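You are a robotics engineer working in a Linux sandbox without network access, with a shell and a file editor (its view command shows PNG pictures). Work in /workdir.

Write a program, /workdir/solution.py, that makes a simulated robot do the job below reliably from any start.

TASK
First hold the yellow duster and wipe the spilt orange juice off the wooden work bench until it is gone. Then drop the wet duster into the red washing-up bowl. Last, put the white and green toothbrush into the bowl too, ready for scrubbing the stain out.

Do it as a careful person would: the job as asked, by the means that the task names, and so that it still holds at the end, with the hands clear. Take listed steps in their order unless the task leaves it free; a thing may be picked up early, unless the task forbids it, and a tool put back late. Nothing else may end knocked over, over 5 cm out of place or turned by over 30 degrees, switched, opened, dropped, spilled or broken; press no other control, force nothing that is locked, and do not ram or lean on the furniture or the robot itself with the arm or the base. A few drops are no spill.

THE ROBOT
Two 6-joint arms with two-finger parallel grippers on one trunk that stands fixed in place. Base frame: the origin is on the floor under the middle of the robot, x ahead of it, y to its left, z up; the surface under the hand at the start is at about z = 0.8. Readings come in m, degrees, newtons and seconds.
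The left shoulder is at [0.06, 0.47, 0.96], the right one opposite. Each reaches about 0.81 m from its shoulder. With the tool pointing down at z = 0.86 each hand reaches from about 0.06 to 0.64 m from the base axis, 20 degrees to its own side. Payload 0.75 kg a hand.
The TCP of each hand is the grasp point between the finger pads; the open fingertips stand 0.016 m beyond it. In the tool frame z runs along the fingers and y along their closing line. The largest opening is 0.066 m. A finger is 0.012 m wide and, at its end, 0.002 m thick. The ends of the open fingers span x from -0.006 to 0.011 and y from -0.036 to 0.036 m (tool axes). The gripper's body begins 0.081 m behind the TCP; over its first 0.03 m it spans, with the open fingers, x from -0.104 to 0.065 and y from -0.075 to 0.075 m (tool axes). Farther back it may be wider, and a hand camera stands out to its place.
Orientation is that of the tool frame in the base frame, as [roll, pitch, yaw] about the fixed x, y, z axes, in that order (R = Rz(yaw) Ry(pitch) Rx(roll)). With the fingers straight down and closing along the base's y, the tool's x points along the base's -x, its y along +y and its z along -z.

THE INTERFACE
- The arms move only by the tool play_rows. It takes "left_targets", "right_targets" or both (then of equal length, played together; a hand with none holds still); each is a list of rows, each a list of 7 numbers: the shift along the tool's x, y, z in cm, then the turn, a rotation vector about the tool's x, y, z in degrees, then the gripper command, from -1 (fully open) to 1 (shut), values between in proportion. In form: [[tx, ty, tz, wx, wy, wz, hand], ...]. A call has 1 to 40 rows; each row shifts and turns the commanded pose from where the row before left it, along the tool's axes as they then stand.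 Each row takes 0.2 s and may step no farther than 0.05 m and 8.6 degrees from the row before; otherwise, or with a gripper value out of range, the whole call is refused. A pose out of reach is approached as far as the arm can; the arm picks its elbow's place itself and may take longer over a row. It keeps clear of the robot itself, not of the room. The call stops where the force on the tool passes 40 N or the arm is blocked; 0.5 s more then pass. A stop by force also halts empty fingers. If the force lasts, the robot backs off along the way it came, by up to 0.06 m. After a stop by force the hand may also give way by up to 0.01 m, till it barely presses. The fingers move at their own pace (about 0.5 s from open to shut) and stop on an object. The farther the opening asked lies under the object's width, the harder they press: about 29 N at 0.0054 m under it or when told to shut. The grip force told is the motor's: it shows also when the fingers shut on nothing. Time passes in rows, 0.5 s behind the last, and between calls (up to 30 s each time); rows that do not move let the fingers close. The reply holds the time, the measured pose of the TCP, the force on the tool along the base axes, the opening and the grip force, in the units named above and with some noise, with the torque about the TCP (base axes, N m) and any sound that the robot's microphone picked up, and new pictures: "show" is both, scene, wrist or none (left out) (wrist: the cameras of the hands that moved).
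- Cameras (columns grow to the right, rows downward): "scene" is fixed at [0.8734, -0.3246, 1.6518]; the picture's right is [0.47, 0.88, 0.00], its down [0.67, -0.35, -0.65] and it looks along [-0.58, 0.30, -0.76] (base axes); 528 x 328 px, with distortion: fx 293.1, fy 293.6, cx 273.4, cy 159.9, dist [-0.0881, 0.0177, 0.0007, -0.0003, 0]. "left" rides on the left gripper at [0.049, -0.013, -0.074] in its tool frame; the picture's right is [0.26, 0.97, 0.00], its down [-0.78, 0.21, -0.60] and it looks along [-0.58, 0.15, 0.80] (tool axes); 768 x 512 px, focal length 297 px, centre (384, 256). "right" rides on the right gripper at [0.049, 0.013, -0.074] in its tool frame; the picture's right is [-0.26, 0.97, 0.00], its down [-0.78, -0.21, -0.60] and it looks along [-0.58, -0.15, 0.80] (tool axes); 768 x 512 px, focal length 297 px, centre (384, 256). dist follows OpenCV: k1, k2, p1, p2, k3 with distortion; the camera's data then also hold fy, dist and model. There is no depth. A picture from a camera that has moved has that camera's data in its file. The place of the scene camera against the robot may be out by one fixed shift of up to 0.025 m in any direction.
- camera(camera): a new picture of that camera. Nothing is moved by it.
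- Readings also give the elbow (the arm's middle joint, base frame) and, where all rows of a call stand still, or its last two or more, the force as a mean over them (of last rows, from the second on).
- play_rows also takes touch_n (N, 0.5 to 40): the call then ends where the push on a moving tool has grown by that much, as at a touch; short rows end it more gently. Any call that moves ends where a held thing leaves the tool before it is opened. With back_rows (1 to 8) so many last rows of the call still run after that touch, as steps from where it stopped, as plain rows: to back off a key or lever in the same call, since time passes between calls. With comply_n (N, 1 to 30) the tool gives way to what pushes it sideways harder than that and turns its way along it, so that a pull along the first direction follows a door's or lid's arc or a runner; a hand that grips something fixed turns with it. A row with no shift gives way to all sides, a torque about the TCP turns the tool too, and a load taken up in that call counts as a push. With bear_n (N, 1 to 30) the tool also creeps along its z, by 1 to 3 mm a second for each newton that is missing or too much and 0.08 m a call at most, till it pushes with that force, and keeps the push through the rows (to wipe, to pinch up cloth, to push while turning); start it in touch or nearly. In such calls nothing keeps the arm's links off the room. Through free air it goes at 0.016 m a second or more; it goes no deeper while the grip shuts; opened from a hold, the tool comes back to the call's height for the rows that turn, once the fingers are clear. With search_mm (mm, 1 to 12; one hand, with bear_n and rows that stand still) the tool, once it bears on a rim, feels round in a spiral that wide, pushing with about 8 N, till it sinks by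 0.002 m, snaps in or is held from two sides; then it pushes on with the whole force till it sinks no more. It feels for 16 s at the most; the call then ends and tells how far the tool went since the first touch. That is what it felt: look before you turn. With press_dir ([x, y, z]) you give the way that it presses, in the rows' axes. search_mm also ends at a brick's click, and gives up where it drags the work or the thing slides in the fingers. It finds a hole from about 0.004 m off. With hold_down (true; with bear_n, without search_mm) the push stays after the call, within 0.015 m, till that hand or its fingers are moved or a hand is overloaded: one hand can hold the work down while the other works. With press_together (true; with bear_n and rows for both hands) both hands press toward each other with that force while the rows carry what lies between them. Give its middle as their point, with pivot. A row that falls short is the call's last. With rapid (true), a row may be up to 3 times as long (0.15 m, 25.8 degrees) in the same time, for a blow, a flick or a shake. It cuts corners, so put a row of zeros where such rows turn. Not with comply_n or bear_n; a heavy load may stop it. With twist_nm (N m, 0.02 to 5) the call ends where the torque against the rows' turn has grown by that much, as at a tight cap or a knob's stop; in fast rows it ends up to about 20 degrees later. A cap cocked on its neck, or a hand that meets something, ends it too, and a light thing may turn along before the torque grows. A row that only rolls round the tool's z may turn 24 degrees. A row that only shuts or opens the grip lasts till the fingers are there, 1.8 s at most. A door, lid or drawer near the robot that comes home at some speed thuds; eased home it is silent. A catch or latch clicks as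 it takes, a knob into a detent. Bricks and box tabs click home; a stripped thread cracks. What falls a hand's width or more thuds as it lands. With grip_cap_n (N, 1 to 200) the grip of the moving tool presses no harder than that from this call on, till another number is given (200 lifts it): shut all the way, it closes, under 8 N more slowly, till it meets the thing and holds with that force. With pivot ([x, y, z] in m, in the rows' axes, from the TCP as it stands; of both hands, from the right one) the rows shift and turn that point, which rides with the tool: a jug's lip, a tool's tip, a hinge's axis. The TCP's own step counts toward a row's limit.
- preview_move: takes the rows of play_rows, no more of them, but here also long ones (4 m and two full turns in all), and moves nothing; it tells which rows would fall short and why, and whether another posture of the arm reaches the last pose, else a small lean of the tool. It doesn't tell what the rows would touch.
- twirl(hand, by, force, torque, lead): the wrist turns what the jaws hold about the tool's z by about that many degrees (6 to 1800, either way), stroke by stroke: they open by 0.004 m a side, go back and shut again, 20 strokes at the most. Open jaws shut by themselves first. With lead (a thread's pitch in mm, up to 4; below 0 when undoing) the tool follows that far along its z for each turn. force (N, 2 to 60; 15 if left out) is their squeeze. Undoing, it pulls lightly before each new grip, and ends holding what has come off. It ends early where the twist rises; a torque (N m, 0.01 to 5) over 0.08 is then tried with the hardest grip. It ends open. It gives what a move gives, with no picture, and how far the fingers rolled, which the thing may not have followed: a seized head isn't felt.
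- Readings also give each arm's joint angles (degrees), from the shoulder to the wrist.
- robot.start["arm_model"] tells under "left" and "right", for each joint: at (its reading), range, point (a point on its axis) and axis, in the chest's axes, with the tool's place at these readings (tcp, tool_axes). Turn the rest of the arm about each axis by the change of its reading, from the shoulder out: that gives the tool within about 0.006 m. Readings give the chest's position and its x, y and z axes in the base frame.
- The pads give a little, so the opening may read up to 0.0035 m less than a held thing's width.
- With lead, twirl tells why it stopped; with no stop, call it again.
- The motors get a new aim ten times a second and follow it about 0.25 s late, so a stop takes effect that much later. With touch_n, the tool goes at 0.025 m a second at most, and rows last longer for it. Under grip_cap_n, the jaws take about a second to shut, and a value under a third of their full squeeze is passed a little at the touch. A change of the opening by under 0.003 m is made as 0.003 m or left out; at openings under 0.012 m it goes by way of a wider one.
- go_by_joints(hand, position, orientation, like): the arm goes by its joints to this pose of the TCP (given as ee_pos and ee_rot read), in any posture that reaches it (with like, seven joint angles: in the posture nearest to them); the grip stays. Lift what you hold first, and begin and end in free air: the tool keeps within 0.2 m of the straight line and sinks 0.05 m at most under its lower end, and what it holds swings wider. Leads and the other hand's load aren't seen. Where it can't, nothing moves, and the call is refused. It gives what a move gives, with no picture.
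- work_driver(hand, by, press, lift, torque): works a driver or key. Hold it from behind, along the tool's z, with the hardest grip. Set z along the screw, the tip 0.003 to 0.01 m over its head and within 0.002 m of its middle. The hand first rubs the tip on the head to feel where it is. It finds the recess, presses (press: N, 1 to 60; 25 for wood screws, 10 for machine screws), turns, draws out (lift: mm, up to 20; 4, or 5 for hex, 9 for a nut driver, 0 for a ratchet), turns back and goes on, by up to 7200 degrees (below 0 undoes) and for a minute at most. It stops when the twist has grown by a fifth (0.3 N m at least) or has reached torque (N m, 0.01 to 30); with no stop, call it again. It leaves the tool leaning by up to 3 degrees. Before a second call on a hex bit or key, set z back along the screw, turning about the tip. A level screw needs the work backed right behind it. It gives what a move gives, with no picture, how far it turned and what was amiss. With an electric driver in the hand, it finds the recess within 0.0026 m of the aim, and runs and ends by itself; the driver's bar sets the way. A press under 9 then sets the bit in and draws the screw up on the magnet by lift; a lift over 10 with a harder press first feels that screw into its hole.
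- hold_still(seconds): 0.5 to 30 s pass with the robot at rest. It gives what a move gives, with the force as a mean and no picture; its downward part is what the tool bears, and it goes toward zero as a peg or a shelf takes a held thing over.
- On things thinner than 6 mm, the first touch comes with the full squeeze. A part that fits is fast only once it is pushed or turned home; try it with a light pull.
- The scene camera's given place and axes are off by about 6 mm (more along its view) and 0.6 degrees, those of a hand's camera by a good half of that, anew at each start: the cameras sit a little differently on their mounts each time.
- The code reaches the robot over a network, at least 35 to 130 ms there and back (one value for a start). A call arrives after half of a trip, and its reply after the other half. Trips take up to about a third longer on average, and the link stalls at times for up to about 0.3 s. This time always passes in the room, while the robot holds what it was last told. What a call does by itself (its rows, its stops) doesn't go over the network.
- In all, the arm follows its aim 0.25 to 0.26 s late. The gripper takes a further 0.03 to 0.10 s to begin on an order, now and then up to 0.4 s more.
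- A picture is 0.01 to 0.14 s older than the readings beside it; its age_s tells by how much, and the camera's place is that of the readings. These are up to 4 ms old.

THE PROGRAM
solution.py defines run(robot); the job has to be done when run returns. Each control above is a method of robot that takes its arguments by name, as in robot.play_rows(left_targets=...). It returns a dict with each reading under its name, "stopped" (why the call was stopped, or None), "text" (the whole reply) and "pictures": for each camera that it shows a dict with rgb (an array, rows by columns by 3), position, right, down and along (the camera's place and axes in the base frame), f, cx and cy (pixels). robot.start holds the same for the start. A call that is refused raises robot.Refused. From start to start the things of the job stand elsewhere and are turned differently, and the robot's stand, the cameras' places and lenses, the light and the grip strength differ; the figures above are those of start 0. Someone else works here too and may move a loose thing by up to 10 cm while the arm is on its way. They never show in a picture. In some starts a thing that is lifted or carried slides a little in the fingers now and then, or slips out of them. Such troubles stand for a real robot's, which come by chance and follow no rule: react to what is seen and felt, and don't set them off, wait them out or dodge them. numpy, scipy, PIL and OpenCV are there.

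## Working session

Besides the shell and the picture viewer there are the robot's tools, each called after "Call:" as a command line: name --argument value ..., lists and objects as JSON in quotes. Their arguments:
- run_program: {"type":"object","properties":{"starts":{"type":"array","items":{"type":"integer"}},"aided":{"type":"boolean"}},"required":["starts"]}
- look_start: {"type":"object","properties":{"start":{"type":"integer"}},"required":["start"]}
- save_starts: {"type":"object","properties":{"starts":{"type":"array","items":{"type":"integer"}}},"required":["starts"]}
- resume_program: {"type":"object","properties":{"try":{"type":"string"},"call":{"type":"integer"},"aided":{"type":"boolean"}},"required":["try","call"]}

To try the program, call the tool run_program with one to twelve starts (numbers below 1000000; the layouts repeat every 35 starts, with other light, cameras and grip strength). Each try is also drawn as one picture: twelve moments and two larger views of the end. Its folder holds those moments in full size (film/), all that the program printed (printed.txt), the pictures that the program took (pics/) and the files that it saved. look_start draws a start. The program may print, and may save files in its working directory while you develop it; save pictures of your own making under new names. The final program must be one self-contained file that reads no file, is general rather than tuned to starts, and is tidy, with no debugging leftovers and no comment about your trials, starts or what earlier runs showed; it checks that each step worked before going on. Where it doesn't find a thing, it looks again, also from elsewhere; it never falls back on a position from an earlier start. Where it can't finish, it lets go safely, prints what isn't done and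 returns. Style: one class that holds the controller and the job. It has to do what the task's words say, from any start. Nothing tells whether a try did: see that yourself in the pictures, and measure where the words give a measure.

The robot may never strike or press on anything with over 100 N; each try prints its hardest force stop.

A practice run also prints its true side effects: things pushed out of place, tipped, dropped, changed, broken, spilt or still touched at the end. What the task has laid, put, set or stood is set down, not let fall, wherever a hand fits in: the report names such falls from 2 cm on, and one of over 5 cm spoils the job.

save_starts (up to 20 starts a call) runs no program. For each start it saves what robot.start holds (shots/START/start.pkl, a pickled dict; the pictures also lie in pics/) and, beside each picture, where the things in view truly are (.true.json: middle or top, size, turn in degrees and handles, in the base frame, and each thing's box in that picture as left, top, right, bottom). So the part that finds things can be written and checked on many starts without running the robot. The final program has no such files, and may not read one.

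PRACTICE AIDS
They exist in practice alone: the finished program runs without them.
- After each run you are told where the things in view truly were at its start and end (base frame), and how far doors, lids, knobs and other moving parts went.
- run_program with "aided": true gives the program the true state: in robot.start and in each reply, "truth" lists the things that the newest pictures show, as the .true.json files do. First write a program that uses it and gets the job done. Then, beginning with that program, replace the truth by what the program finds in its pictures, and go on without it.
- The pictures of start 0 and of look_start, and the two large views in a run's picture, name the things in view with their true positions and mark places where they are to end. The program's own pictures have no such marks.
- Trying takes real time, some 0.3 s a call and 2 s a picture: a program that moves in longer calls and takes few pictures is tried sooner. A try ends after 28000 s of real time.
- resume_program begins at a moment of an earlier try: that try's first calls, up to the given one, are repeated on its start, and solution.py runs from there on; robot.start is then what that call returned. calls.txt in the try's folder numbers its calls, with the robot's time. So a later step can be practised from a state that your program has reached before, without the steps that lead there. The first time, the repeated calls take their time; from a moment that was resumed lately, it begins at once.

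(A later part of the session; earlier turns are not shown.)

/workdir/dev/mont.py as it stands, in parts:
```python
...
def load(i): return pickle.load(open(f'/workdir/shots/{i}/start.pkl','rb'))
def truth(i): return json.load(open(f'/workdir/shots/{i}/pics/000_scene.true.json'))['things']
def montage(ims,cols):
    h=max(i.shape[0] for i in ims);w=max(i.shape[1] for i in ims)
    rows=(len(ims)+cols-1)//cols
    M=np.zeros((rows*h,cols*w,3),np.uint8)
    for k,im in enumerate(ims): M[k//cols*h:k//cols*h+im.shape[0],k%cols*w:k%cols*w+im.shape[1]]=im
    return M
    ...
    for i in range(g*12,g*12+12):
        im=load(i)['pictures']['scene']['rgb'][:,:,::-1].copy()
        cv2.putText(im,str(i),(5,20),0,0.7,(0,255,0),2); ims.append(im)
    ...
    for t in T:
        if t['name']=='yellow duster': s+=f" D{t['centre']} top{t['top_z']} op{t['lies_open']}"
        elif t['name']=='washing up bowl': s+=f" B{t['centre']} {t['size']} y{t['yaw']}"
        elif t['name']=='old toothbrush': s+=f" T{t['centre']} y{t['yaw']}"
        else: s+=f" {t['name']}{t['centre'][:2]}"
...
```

View /workdir/dev/m0.png

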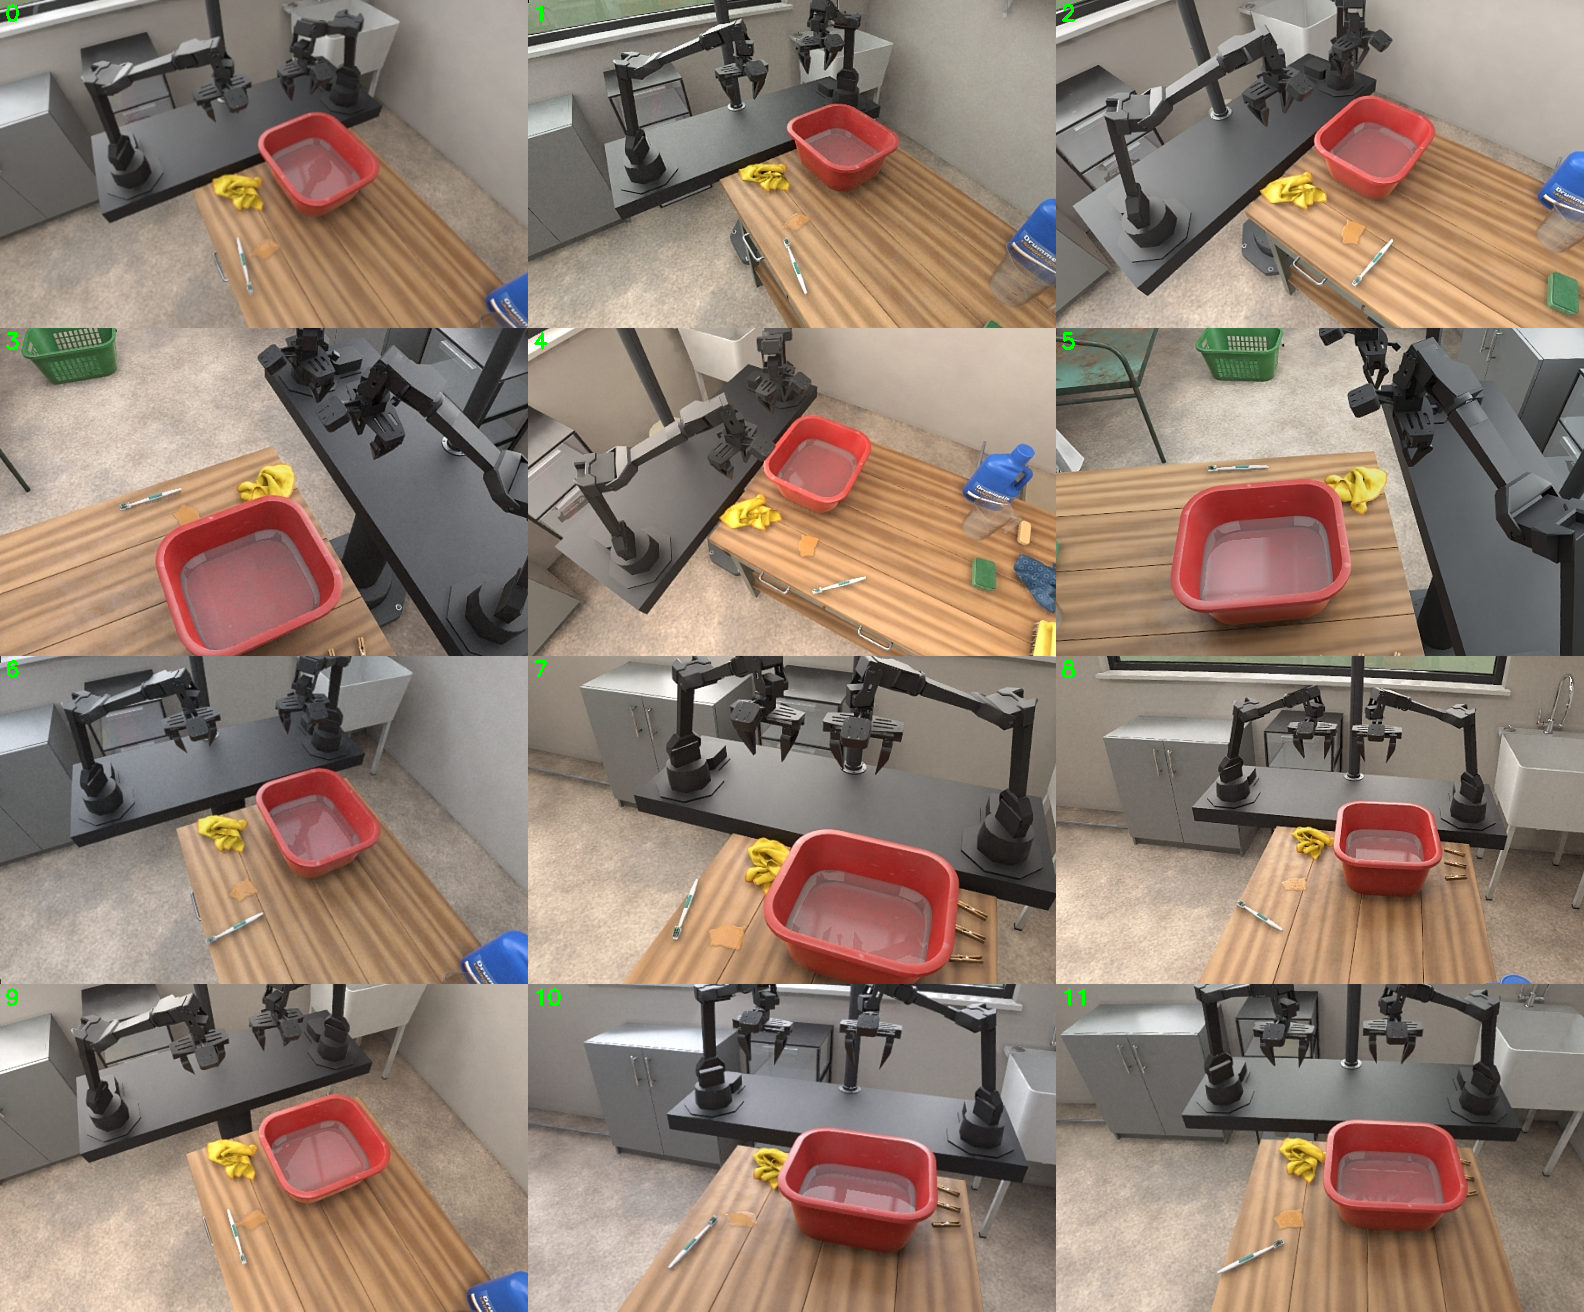

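View /workdir/dev/m1.png

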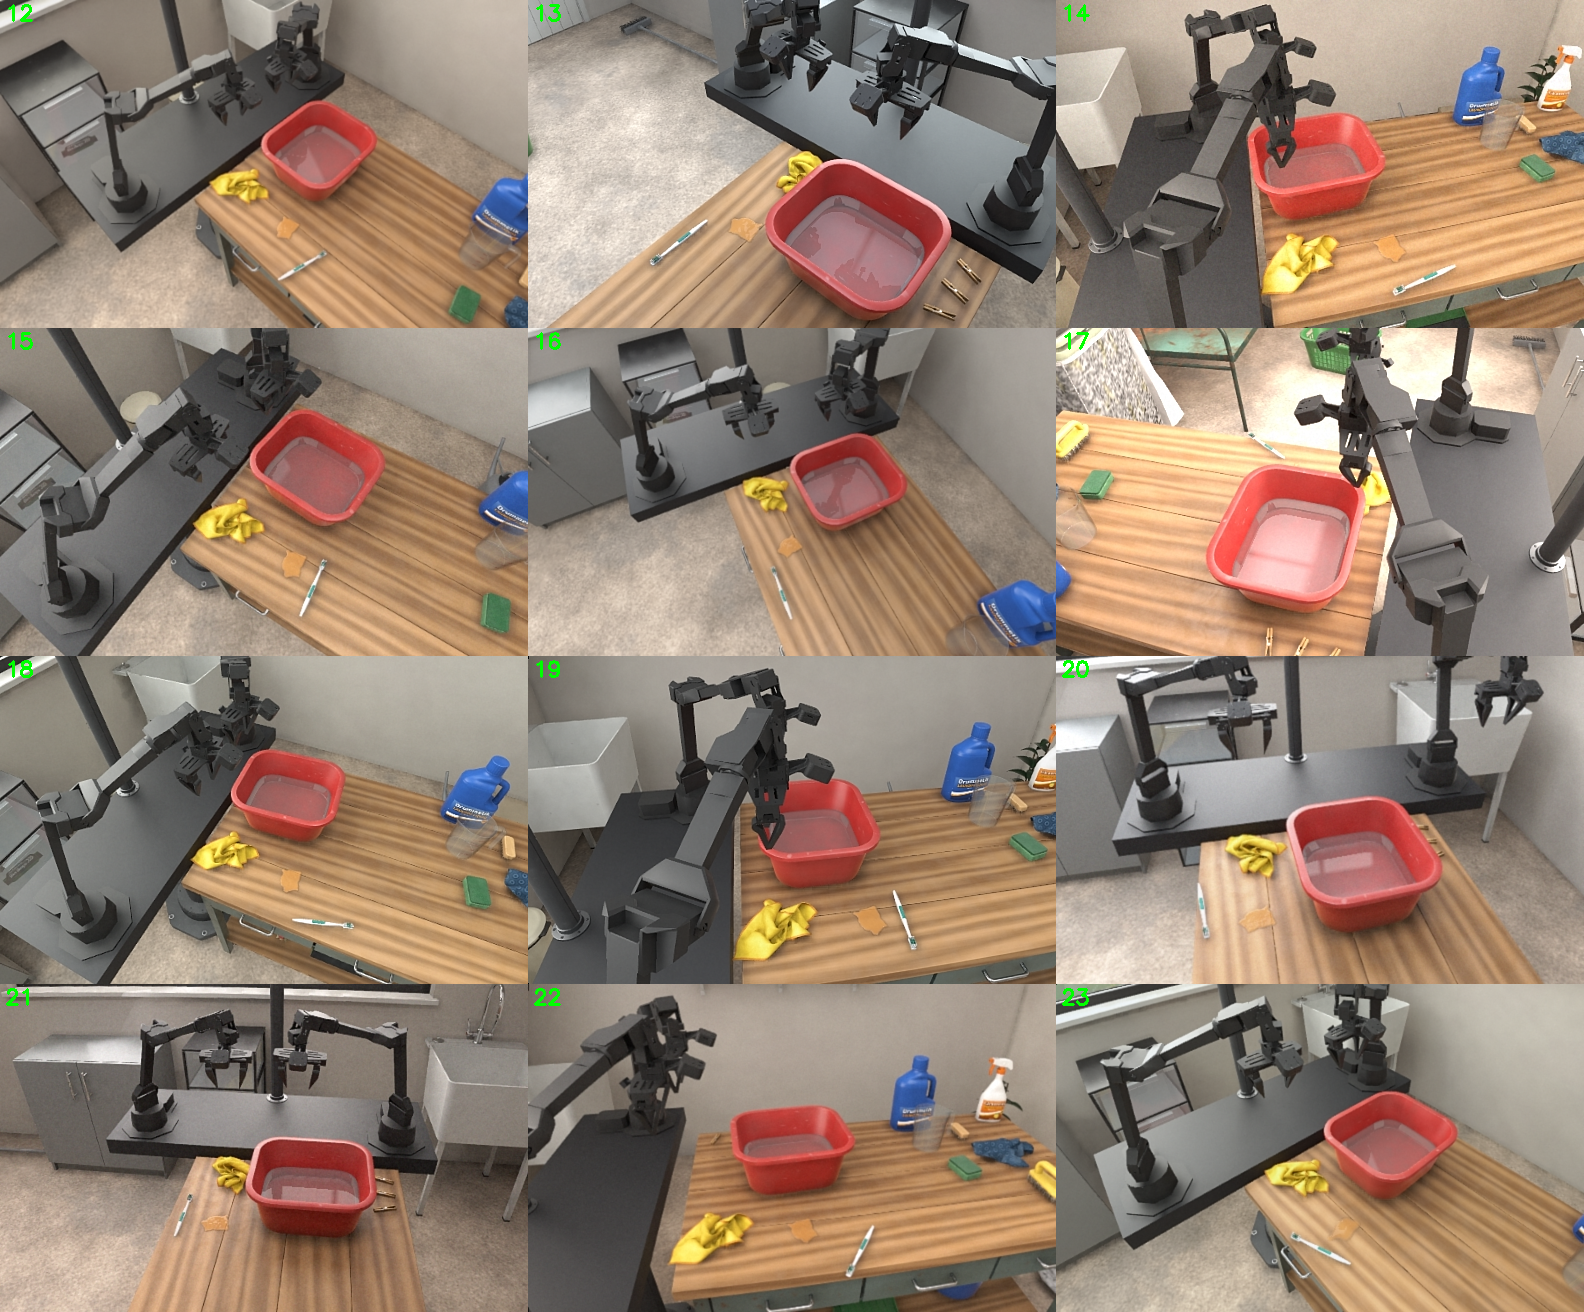

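View /workdir/dev/m2.png

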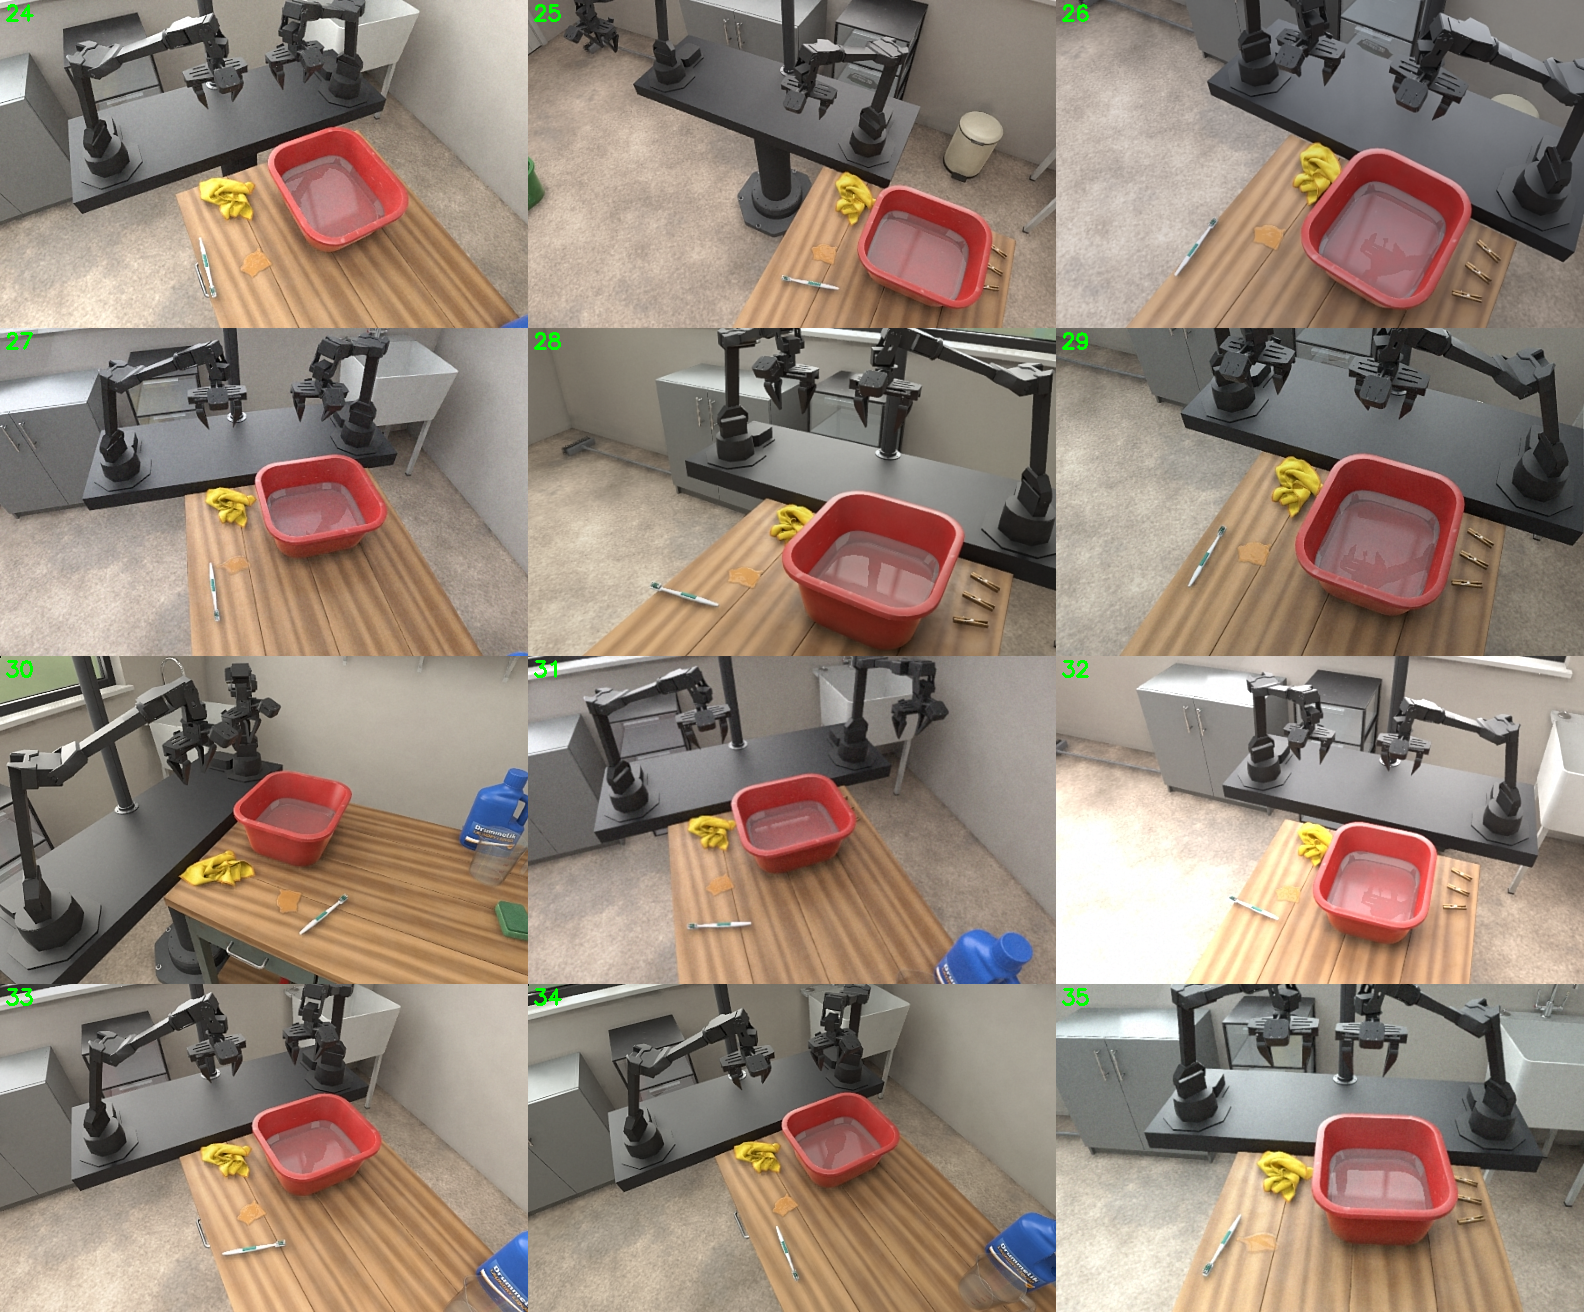

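```bash
cd /workdir; cat > dev/m2.py <<'E'
from mont import *
ims=[]
for i in [1,5,7,17,20,25]:
    c='left' if i==25 else 'right'
    im=load(i)['pictures'][c]['rgb'][:,:,::-1].copy()
    cv2.putText(im,str(i),(5,20),0,0.7,(0,255,0),2); ims.append(im)
cv2.imwrite('/workdir/dev/w0.png',montage(ims,2))
E
cd dev; python3 m2.py
```

```text
(no output)
```

View /workdir/dev/w0.png

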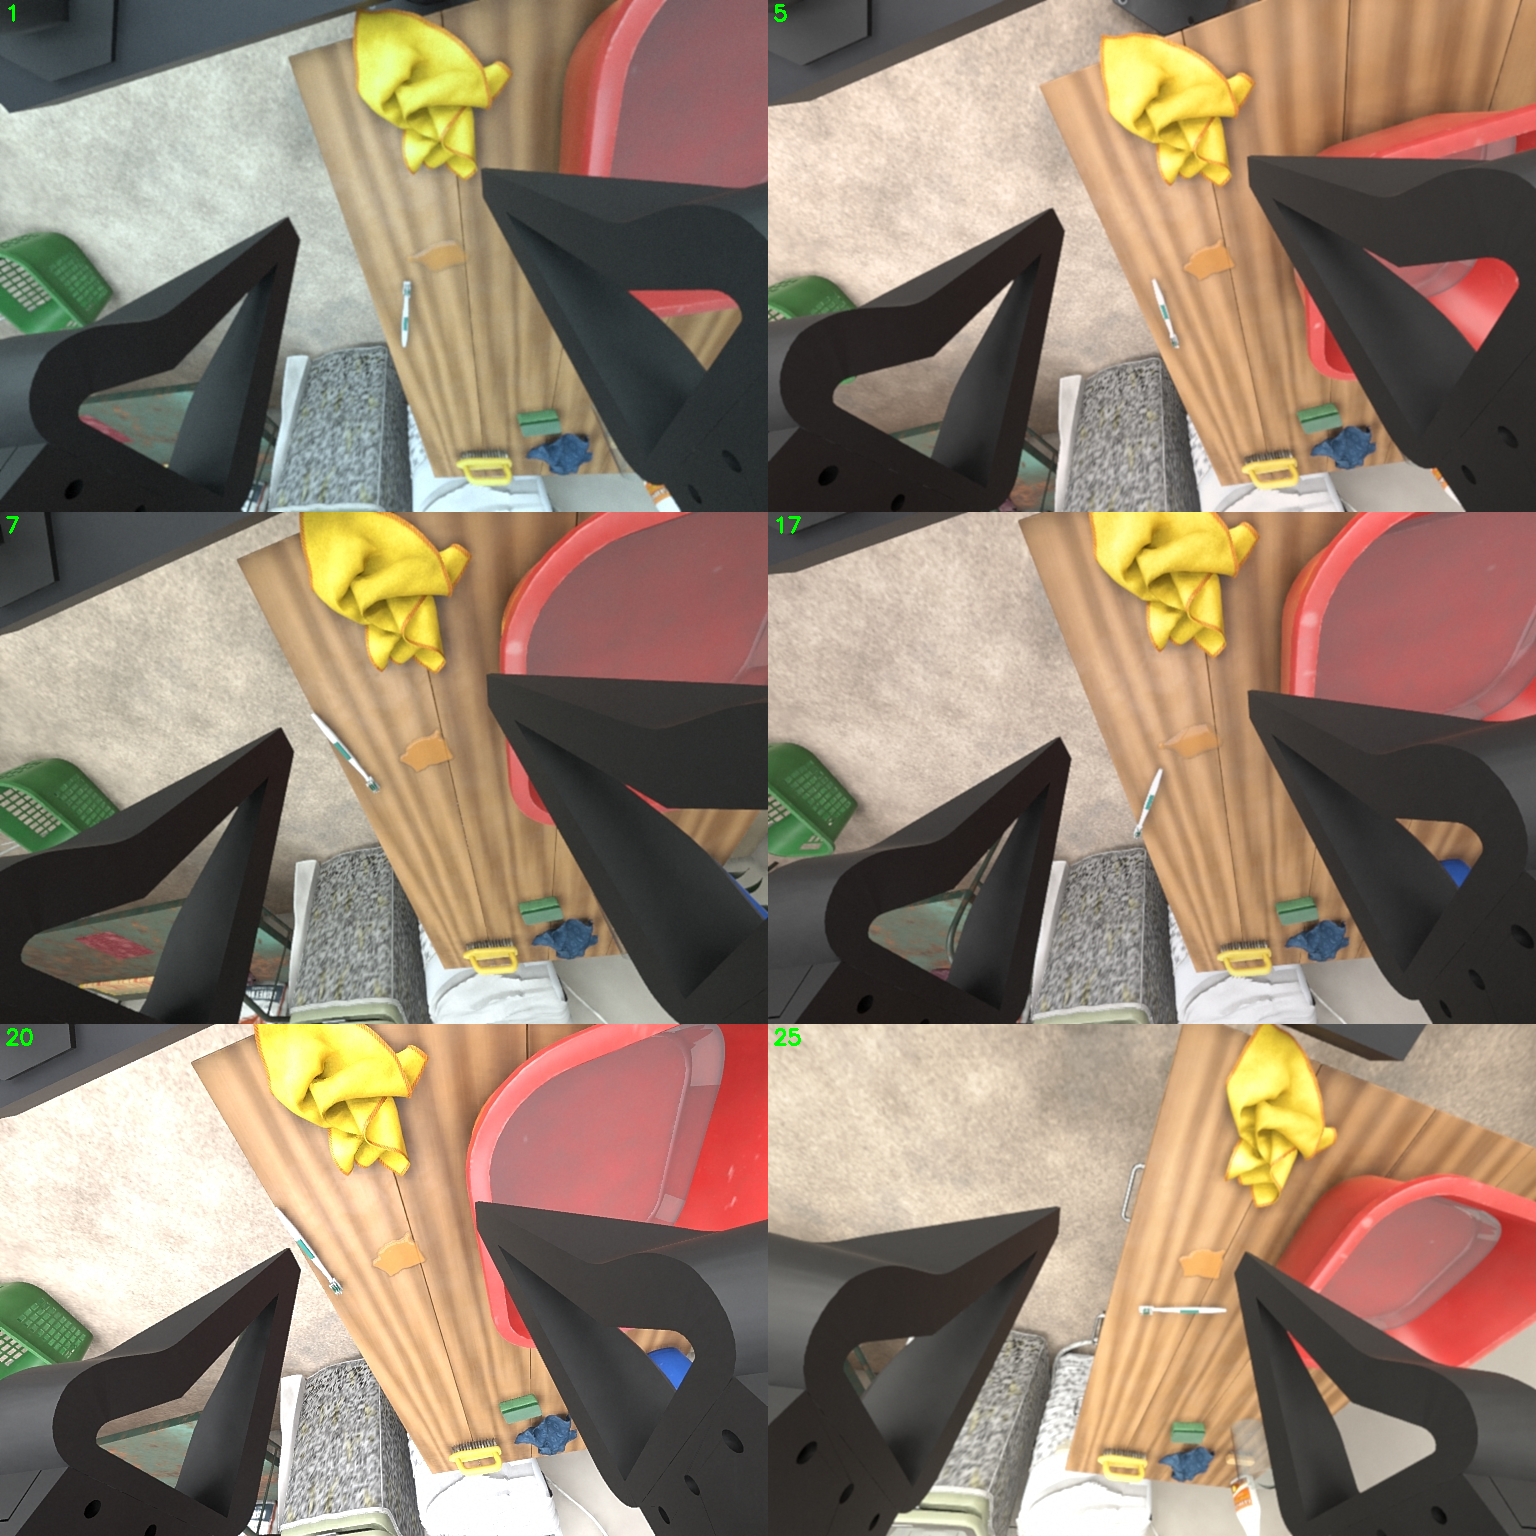

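```bash
cd /workdir; cat > dev/geo.py <<'E'
import numpy as np,cv2
from scipy.spatial.transform import Rotation as Rot
def axes(p): return np.array([p['right'],p['down'],p['along']],float)
def project(p,P):
    P=np.asarray(P,float); q=(P-np.asarray(p['position']))@axes(p).T
    z=np.maximum(q[...,2],1e-3); x=q[...,0]/z;y=q[...,1]/z
    if p.get('dist') is not None:
        k1,k2,p1,p2,k3=p['dist'];r2=x*x+y*y;s=1+k1*r2+k2*r2**2+k3*r2**3
        x,y=x*s+2*p1*x*y+p2*(r2+2*x*x),y*s+p1*(r2+2*y*y)+2*p2*x*y
    return np.stack([p['cx']+p['f']*x,p['cy']+p.get('fy',p['f'])*y],-1)
def ortho(p,x0,x1,y0,y1,res=0.001,z=0.8):
    xs=np.arange(x1,x0,-res);ys=np.arange(y1,y0,-res)
    X,Y=np.meshgrid(xs,ys,indexing='ij')
    uv=project(p,np.stack([X,Y,np.full_like(X,z)],-1)).astype(np.float32)
    return cv2.remap(p['rgb'],uv[...,0],uv[...,1],cv2.INTER_CUBIC)
E
cat > dev/m3.py <<'E'
from mont import *
from geo import *
for i in range(40):
    d=load(i)
    s=f'{i} '
    for c in ['left','right']:
        p=d['pictures'][c];R=Rot.from_euler('xyz',d[c+'_ee_rot'],degrees=True).as_matrix()
        s+=f"{c} {(R.T@(p['position']-d[c+'_ee_pos'])).round(3)} {(R.T@p['along']).round(2)} f{p['f']} {p['rgb'].shape[:2]} {p.get('dist')}  "
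    p=d['pictures']['scene']
    print(s,p['f'],p['rgb'].shape[:2],p.get('model'))
ims=[]
for i in [0,1,2,3,7,17,20,25]:
  d=load(i);T=truth(i);D=[t for t in T if t['name']=='yellow duster'][0]['centre']
  for c in ['scene','left' if i==25 else 'right']:
    x0,x1,y0,y1=D[0]-0.12,D[0]+0.52,D[1]-0.2,D[1]+0.2
    im=ortho(d['pictures'][c],x0,x1,y0,y1)[:,:,::-1].copy()
    for t in T:
        if t['name']=='old toothbrush':
            a=np.radians(t['yaw']);u=np.array([np.cos(a),np.sin(a)])*0.089
            for s in(1,-1):
                q=np.array(t['centre'][:2])+s*u; cv2.circle(im,(int((y1-q[1])*1000),int((x1-q[0])*1000)),3,(255,0,255) if s>0 else (255,0,0),-1)
        if t['name']=='yellow duster':
            for q in t['corners']+[t['centre']]: cv2.circle(im,(int((y1-q[1])*1000),int((x1-q[0])*1000)),3,(255,0,255),-1)
    cv2.putText(im,str(i),(5,20),0,0.7,(0,255,0),2); ims.append(im)
cv2.imwrite('/workdir/dev/o0.png',montage(ims[:8],4))
cv2.imwrite('/workdir/dev/o1.png',montage(ims[8:],4))
E
cd dev; python3 m3.py | head -20
```

```text
0 left [ 0.049 -0.013 -0.075] [-0.58  0.15  0.8 ] f297.0 (512, 768) None  right [ 0.048  0.013 -0.073] [-0.58 -0.15  0.8 ] f297.0 (512, 768) None   293.1 (328, 528) radial
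1 left [ 0.049 -0.013 -0.075] [-0.58  0.15  0.8 ] f297.0 (512, 768) None  right [ 0.048  0.012 -0.073] [-0.58 -0.15  0.8 ] f297.0 (512, 768) None   285.4 (328, 528) radial
2 left [ 0.048 -0.013 -0.075] [-0.58  0.15  0.8 ] f297.0 (512, 768) None  right [ 0.048  0.013 -0.073] [-0.58 -0.15  0.8 ] f297.0 (512, 768) None   298.8 (328, 528) radial
3 left [ 0.049 -0.013 -0.075] [-0.58  0.15  0.8 ] f297.0 (512, 768) None  right [ 0.048  0.013 -0.073] [-0.58 -0.15  0.8 ] f297.0 (512, 768) None   418.8 (328, 528) radial
4 left [ 0.049 -0.013 -0.075] [-0.58  0.15  0.8 ] f297.0 (512, 768) None  right [ 0.049  0.013 -0.073] [-0.58 -0.15  0.8 ] f297.0 (512, 768) None   296.6 (328, 528) radial
5 left [ 0.049 -0.013 -0.075] [-0.58  0.15  0.8 ] f297.0 (512, 768) None  right [ 0.049  0.013 -0.073] [-0.58 -0.15  0.8 ] f297.0 (512, 768) None   418.8 (328, 528) radial
6 left [ 0.049 -0.013 -0.074] [-0.58  0.15  0.8 ] f297.0 (512, 768) None  right [ 0.048  0.013 -0.073] [-0.58 -0.15  0.8 ] f297.0 (512, 768) None   305.2 (328, 528) radial
7 left [ 0.048 -0.013 -0.075] [-0.58  0.15  0.8 ] f297.0 (512, 768) None  right [ 0.049  0.013 -0.073] [-0.58 -0.15  0.8 ] f297.0 (512, 768) None   418.8 (328, 528) radial
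8 left [ 0.048 -0.013 -0.074] [-0.58  0.15  0.8 ] f297.0 (512, 768) None  right [ 0.048  0.014 -0.073] [-0.58 -0.15  0.8 ] f297.0 (512, 768) None   418.8 (328, 528) radial
9 left [ 0.049 -0.013 -0.075] [-0.58  0.15  0.8 ] f297.0 (512, 768) None  right [ 0.049  0.012 -0.073] [-0.58 -0.15  0.8 ] f297.0 (512, 768) None   309.9 (328, 528) radial
10 left [ 0.049 -0.013 -0.074] [-0.58  0.15  0.8 ] f297.0 (512, 768) None  right [ 0.049  0.013 -0.073] [-0.58 -0.15  0.8 ] f297.0 (512, 768) None   388.7 (328, 528) radial
11 left [ 0.049 -0.013 -0.074] [-0.58  0.15  0.8 ] f297.0 (512, 768) None  right [ 0.049  0.013 -0.073] [-0.58 -0.15  0.8 ] f297.0 (512, 768) None   357.4 (328, 528) radial
12 left [ 0.048 -0.013 -0.075] [-0.58  0.15  0.8 ] f297.0 (512, 768) None  right [ 0.048  0.013 -0.073] [-0.58 -0.15  0.8 ] f297.0 (512, 768) None   387.5 (328, 528) radial
13 left [ 0.048 -0.013 -0.074] [-0.58  0.15  0.8 ] f297.0 (512, 768) None  right [ 0.049  0.013 -0.073] [-0.58 -0.15  0.8 ] f297.0 (512, 768) None   418.8 (328, 528) radial
14 left [ 0.048 -0.013 -0.075] [-0.58  0.15  0.8 ] f297.0 (512, 768) None  right [ 0.049  0.014 -0.073] [-0.58 -0.15  0.8 ] f297.0 (512, 768) None   371.4 (328, 528) radial
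15 left [ 0.048 -0.013 -0.075] [-0.58  0.15  0.8 ] f297.0 (512, 768) None  right [ 0.049  0.013 -0.073] [-0.58 -0.15  0.8 ] f297.0 (512, 768) None   320.9 (328, 528) radial
16 left [ 0.048 -0.013 -0.074] [-0.58  0.15  0.8 ] f297.0 (512, 768) None  right [ 0.049  0.014 -0.073] [-0.58 -0.15  0.8 ] f297.0 (512, 768) None   289.4 (328, 528) radial
17 left [ 0.049 -0.013 -0.074] [-0.58  0.15  0.8 ] f297.0 (512, 768) None  right [ 0.048  0.013 -0.073] [-0.58 -0.15  0.8 ] f297.0 (512, 768) None   395.4 (328, 528) radial
18 left [ 0.048 -0.013 -0.075] [-0.58  0.15  0.8 ] f297.0 (512, 768) None  right [ 0.048  0.014 -0.073] [-0.58 -0.15  0.8 ] f297.0 (512, 768) None   309.6 (328, 528) radial
19 left [ 0.049 -0.013 -0.075] [-0.58  0.15  0.8 ] f297.0 (512, 768) None  right [ 0.048  0.013 -0.073] [-0.58 -0.15  0.8 ] f297.0 (512, 768) None   358.1 (328, 528) radial
```

View /workdir/dev/o0.png

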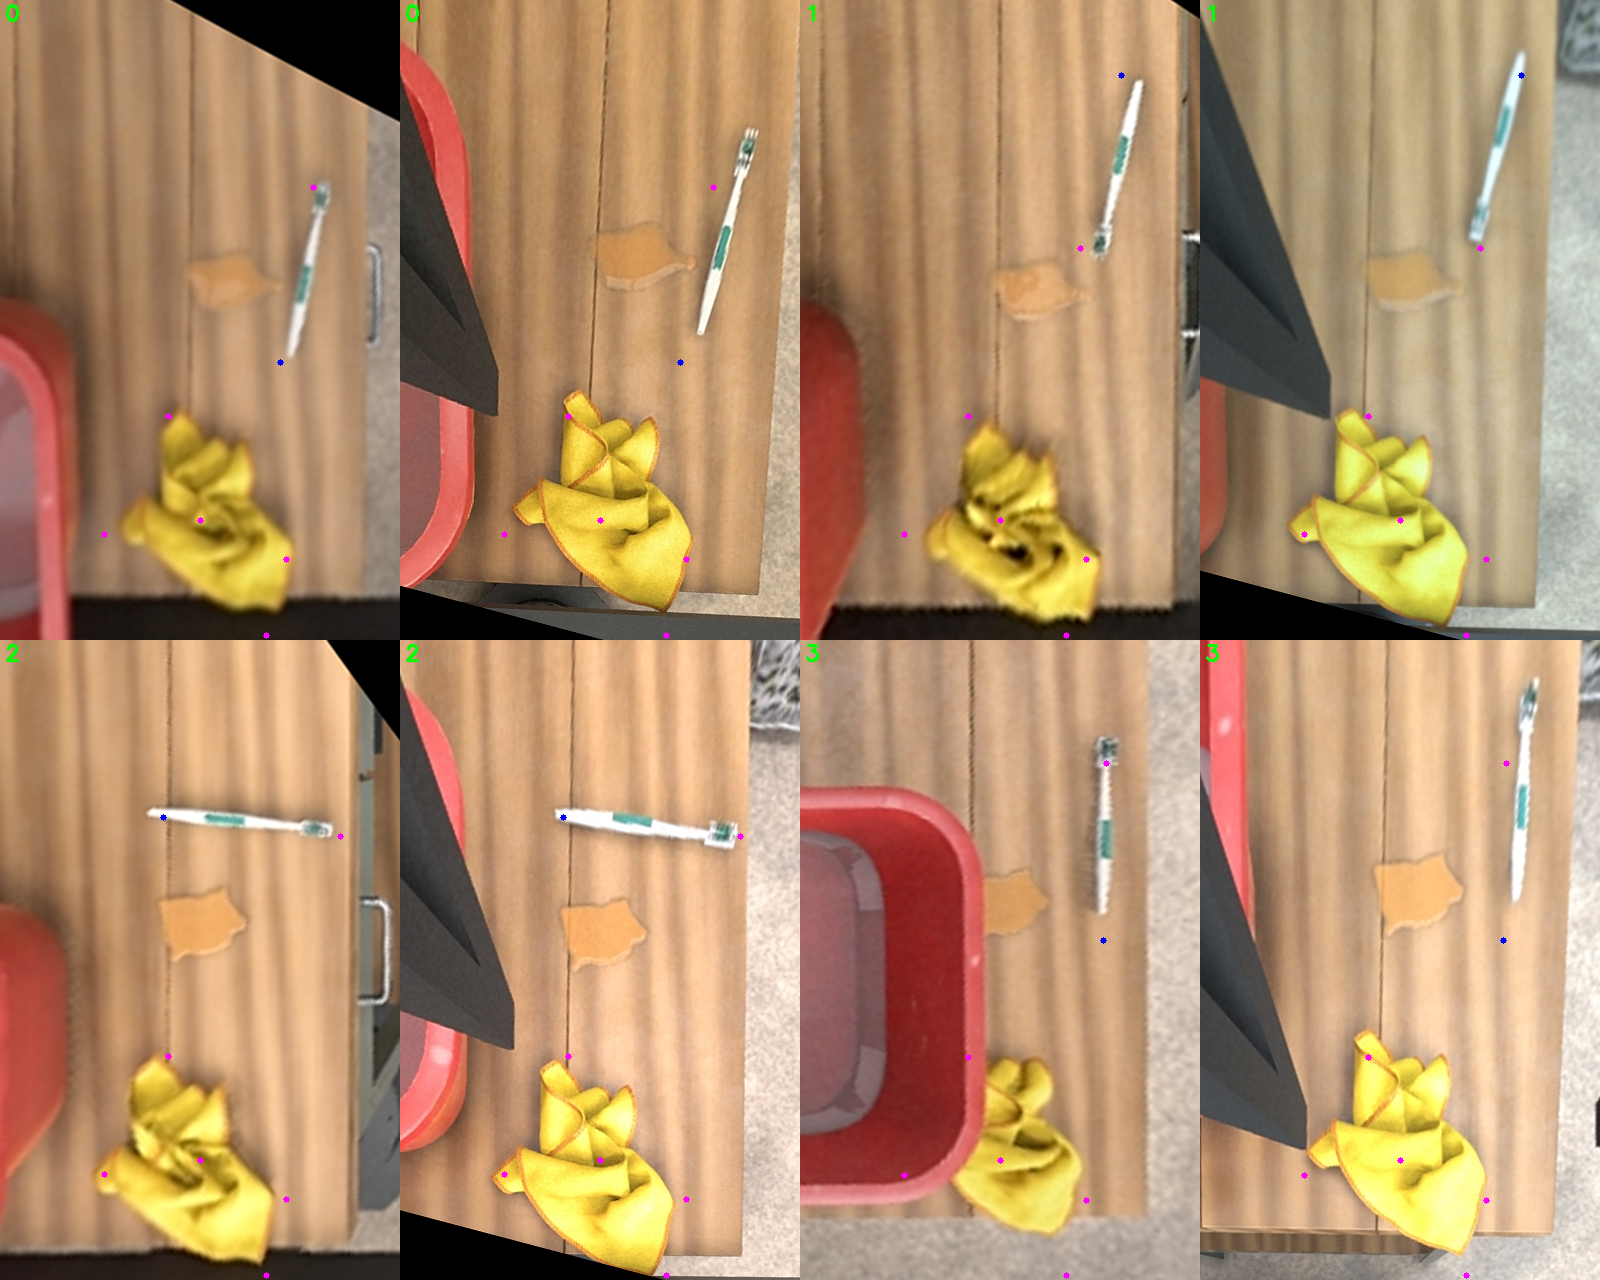

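```bash
cd /workdir; cat > dev/lib0.py <<'E'
import numpy as np, cv2, pickle, time
from scipy.spatial.transform import Rotation as Rot
def Rm(e): return Rot.from_euler('xyz',e,degrees=True).as_matrix()
DOWN=np.diag([-1.,1,-1])
def tool(yaw=0,lean=0,az=0):
    a=np.radians(az); ax=np.array([np.sin(a),-np.cos(a),0])
    return Rot.from_rotvec(ax*np.radians(lean)).as_matrix()@Rot.from_euler('z',yaw,degrees=True).as_matrix()@DOWN
class X:
    def __init__(s,robot):
        s.r=robot; s.s=robot.start; s.g={'left':-1,'right':-1}; s.log=[]; s.n=0
    def pose(s,h): return np.array(s.s[h+'_ee_pos']),Rm(s.s[h+'_ee_rot'])
    def rec(s,o,tag,h='right'):
        if h+'_ee_pos' in o: s.s=o
        s.log.append((tag,o))
        print(len(s.log),tag,'t',o.get('time'),o.get(h+'_ee_pos'),o.get(h+'_ee_rot'),'F',o.get(h+'_wrist_force'),'w',o.get(h+'_width'),o.get(h+'_finger_force'),'q',o.get(h+'_joint angles'),'STOP' if o.get('stopped') else '',o.get('stopped') or '')
        extra=[l for l in o['text'].split('\n') if not l.startswith(('left_','right_','time','chest'))]
        if extra: print('     ',extra)
        return o
    def rows(s,h,pts,step=0.03,ang=6):
        p,R=s.pose(h); out=[]
        for q,Q in pts:
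            Q=R if Q is None else Q
            rv=Rot.from_matrix(R.T@Q).as_rotvec(); d=np.array(q)-p
            n=int(max(1,np.ceil(np.linalg.norm(d)/step),np.ceil(np.degrees(np.linalg.norm(rv))/ang)))
            for i in range(n):
                out.append([*(R.T@d/n*100),*np.degrees(rv/n),s.g[h]])
                R=R@Rot.from_rotvec(rv/n).as_matrix()
            p=np.array(q,float)
        return [[float(v) for v in r] for r in out]
    def go(s,h,p,R=None,step=0.03,tag='go',**k):
        rows=s.rows(h,[(p,R)],step)
        return s.rec(s.r.play_rows(**{h+'_targets':rows},**k),f'{tag}{np.round(p,3)}',h)
    def path(s,h,pts,step=0.02,**k):
        rows=s.rows(h,[(p,None) for p in pts],step)
        return s.rec(s.r.play_rows(**{h+'_targets':rows},**k),'path',h)
    def grip(s,h,g,n=1,**k):
        s.g[h]=g
        return s.rec(s.r.play_rows(**{h+'_targets':[[0,0,0,0,0,0,g]]*n},**k),f'grip{g}',h)
    def pic(s,c,h='right'):
        return s.rec(s.r.camera(camera=c),'pic '+c,h)
    def thing(s,name,o=None):
        for t in (o or s.s).get('truth',[]):
            if t['name']==name: return t
    def save(s): pickle.dump(s.log,open('log.pkl','wb'))
E
cat > dev/e1.py <<'E'
def run(robot):
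    x=X(robot); h='right'
    print(robot.start.get('truth'))
    D=np.array([0.291,-0.143,0.8]); S=D+[0.238,-0.012,0]
    try:
        x.grip(h,-1,2); x.grip(h,-1,2)
        x.go(h,[0.45,-0.16,1.0],tool(0)); x.grip(h,-1,2)
        x.go(h,[0.45,-0.16,1.0],tool(0)); x.pic('right')
        x.go(h,[0.48,-0.16,0.9],tool(0)); x.pic('right')
        x.go(h,[0.29,-0.15,0.95],tool(0)); x.pic('right')
        x.go(h,[0.29,-0.15,0.87],tool(0)); 
        x.go(h,[0.29,-0.15,0.80],tool(0),step=0.005,touch_n=6,show='both')
        x.grip(h,-1,3,bear_n=4)
        x.grip(h,1,5,bear_n=4,show='both')
        x.go(h,[0.29,-0.15,1.0],tool(0),show='both')
        print(x.s.get('truth'))
        x.go(h,[0.50,-0.14,1.0],tool(0),show='both')
        x.go(h,[0.50,-0.14,0.86],tool(0),show='both')
        x.go(h,[0.50,-0.14,0.80],tool(0),step=0.005,touch_n=6,show='both')
        z=x.pose(h)[0][2]
        x.path(h,[[0.56,-0.14,z],[0.50,-0.14,z]],step=0.01,bear_n=5,show='both')
        x.go(h,[0.50,-0.14,1.02],tool(0))
        x.go(h,[0.36,-0.16,1.02],tool(0),show='both')
        print(x.s.get('truth'))
    finally: x.save()
E
cat dev/lib0.py dev/e1.py > solution.py
```

```text
(no output)
```

Call:
run_program --starts '[0]' --aided true

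```text
start 0: the program ran to its end; ended at 33 s after 21 calls; force stops 0; side effects: duster is still touched; duster was laid on the spill, not wiped over it; picture: runs/003_start0/film.png
truly, at the start (base frame, m): yellow duster middle [0.291, -0.143, 0.814], its own corners [[0.394, -0.111, 0.802], [0.368, -0.18, 0.81], [0.176, -0.209, 0.788], [0.276, -0.047, 0.801]], 32% lying open; washing up bowl middle [0.36, 0.116, 0.875], turned -177.0 degrees; old toothbrush middle [0.536, -0.24, 0.808], turned -11.0 degrees; clothes peg middle [0.27, 0.36, 0.805], turned -111.0 degrees; clothes peg middle [0.34, 0.356, 0.805], turned -103.0 degrees
truly, at the end (base frame, m): yellow duster middle [0.359, -0.164, 0.991], its own corners [[0.44, -0.125, 0.937], [0.359, -0.191, 0.937], [0.296, -0.207, 0.93], [0.344, -0.144, 0.941]], 15% lying open; washing up bowl middle [0.36, 0.116, 0.875], turned -177.0 degrees; old toothbrush middle [0.536, -0.24, 0.808], turned -11.0 degrees; left bench drawer middle [0.465, -0.101, 0.677], slid to 0.0 (shut 0.0, open 0.32); clothes peg middle [0.27, 0.36, 0.805], turned -111.0 degrees; clothes peg middle [0.34, 0.356, 0.805], turned -103.0 degrees
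truly, parts that move: left bench drawer slides from 0 (shut) to 320 (open) mm: 0 at the start, 0 to 0 on the way, 0 at the end
 0.0053 28.8 q [36.7, 46.7, 0.0, 55.3, 0.0, 78.3, 36.6] STOP stopped in row 3 (right hand): the force on the tool changed by as much as was asked; the commanded pose now lies on the row's line, as far along as the tool got
      ["right joints allow a turn about the tool's z of: [130.0, -210.0]", "stopped in row 3 (right hand): the force on the tool changed by as much as was asked; the commanded pose now lies on the row's line, as far along as the tool got"]
19 path t 28.9 [0.5569, -0.1377, 0.8498] [-179.9, -0.2, 179.9] F [-9.7, -5.5, 1.4] w 0.0053 29.1 q [33.8, 68.0, 0.0, 15.8, 0.0, 96.5, 33.8]  
      ['right hand out of reach, approached as far as the arm can: row 6 (row 6: joint 2 at its end (1 is at the shoulder); short by 0.001 m and 0.0 degrees)', "right joints allow a turn about the tool's z of: [140.0, -200.0]"]
20 go[ 0.5  -0.14  1.02] t 30.7 [0.5092, -0.1404, 0.9816] [-178.8, -1.5, 179.9] F [0.4, -0.7, -5.9] w 0.0053 29.0 q [36.3, 56.1, 0.0, 13.8, 0.0, 112.1, 36.3]  
      ['right hand out of reach, approached as far as the arm can: row 6 (row 6: the arm is stretched; short by 0.021 m and 0.0 degrees)', "right joints allow a turn about the tool's z of: [130.0, -210.0]"]
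21 go[ 0.36 -0.16  1.02] t 32.7 [0.3599, -0.1618, 1.0228] [180.0, 0.8, -180.0] F [14.5, 14.7, 4.9] w 0.0053 28.8 q [46.0, 13.6, 0.0, 79.3, -0.5, 86.5, 46.0]  
      ["right joints allow a turn about the tool's z of: [130.0, -220.0]"]
[{'name': 'yellow duster', 'centre': [0.359, -0.164, 0.991], 'corners': [[0.411, -0.182, 0.932], [0.439, -0.124, 0.937], [0.289, -0.147, 0.981], [0.277, -0.201, 0.952]], 'top_z': 1.052, 'own_corners': [[0.439, -0.124, 0.937], [0.357, -0.19, 0.938], [0.293, -0.206, 0.93], [0.344, -0.143, 0.941]], 'lies_open': 0.15}, {'name': 'washing up bowl', 'centre': [0.36, 0.116, 0.875], 'size': [0.36, 0.32, 0.15], 'yaw': -177.0, 'tilt': 0, 'foot_top_z': [0.8, 0.95]}, {'name': 'old toothbrush', 'centre': [0.536, -0.24, 0.808], 'size': [0.178, 0.012, 0.016], 'yaw': -11.0, 'tilt': 0, 'foot_top_z': [0.8, 0.816]}, {'name': 'left bench drawer', 'centre': [0.465, -0.101, 0.677], 'handles': [[0.465, -0.312, 0.7]], 'moves': 'slides', 'axis': [0.0, -1.0, 0.0], 'now': 0.0, 'shut_open': [0.0, 0.32]}, {'name': 'clothes peg', 'centre': [0.27, 0.36, 0.805], 'size': [0.072, 0.012, 0.01], 'yaw': -111.0, 'tilt': 0, 'foot_top_z': [0.8, 0.81]}, {'name': 'clothes peg', 'centre': [0.34, 0.356, 0.805], 'size': [0.072, 0.012, 0.01], 'yaw': -103.0, 'tilt': 0, 'foot_top_z': [0.8, 0.81]}]
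```

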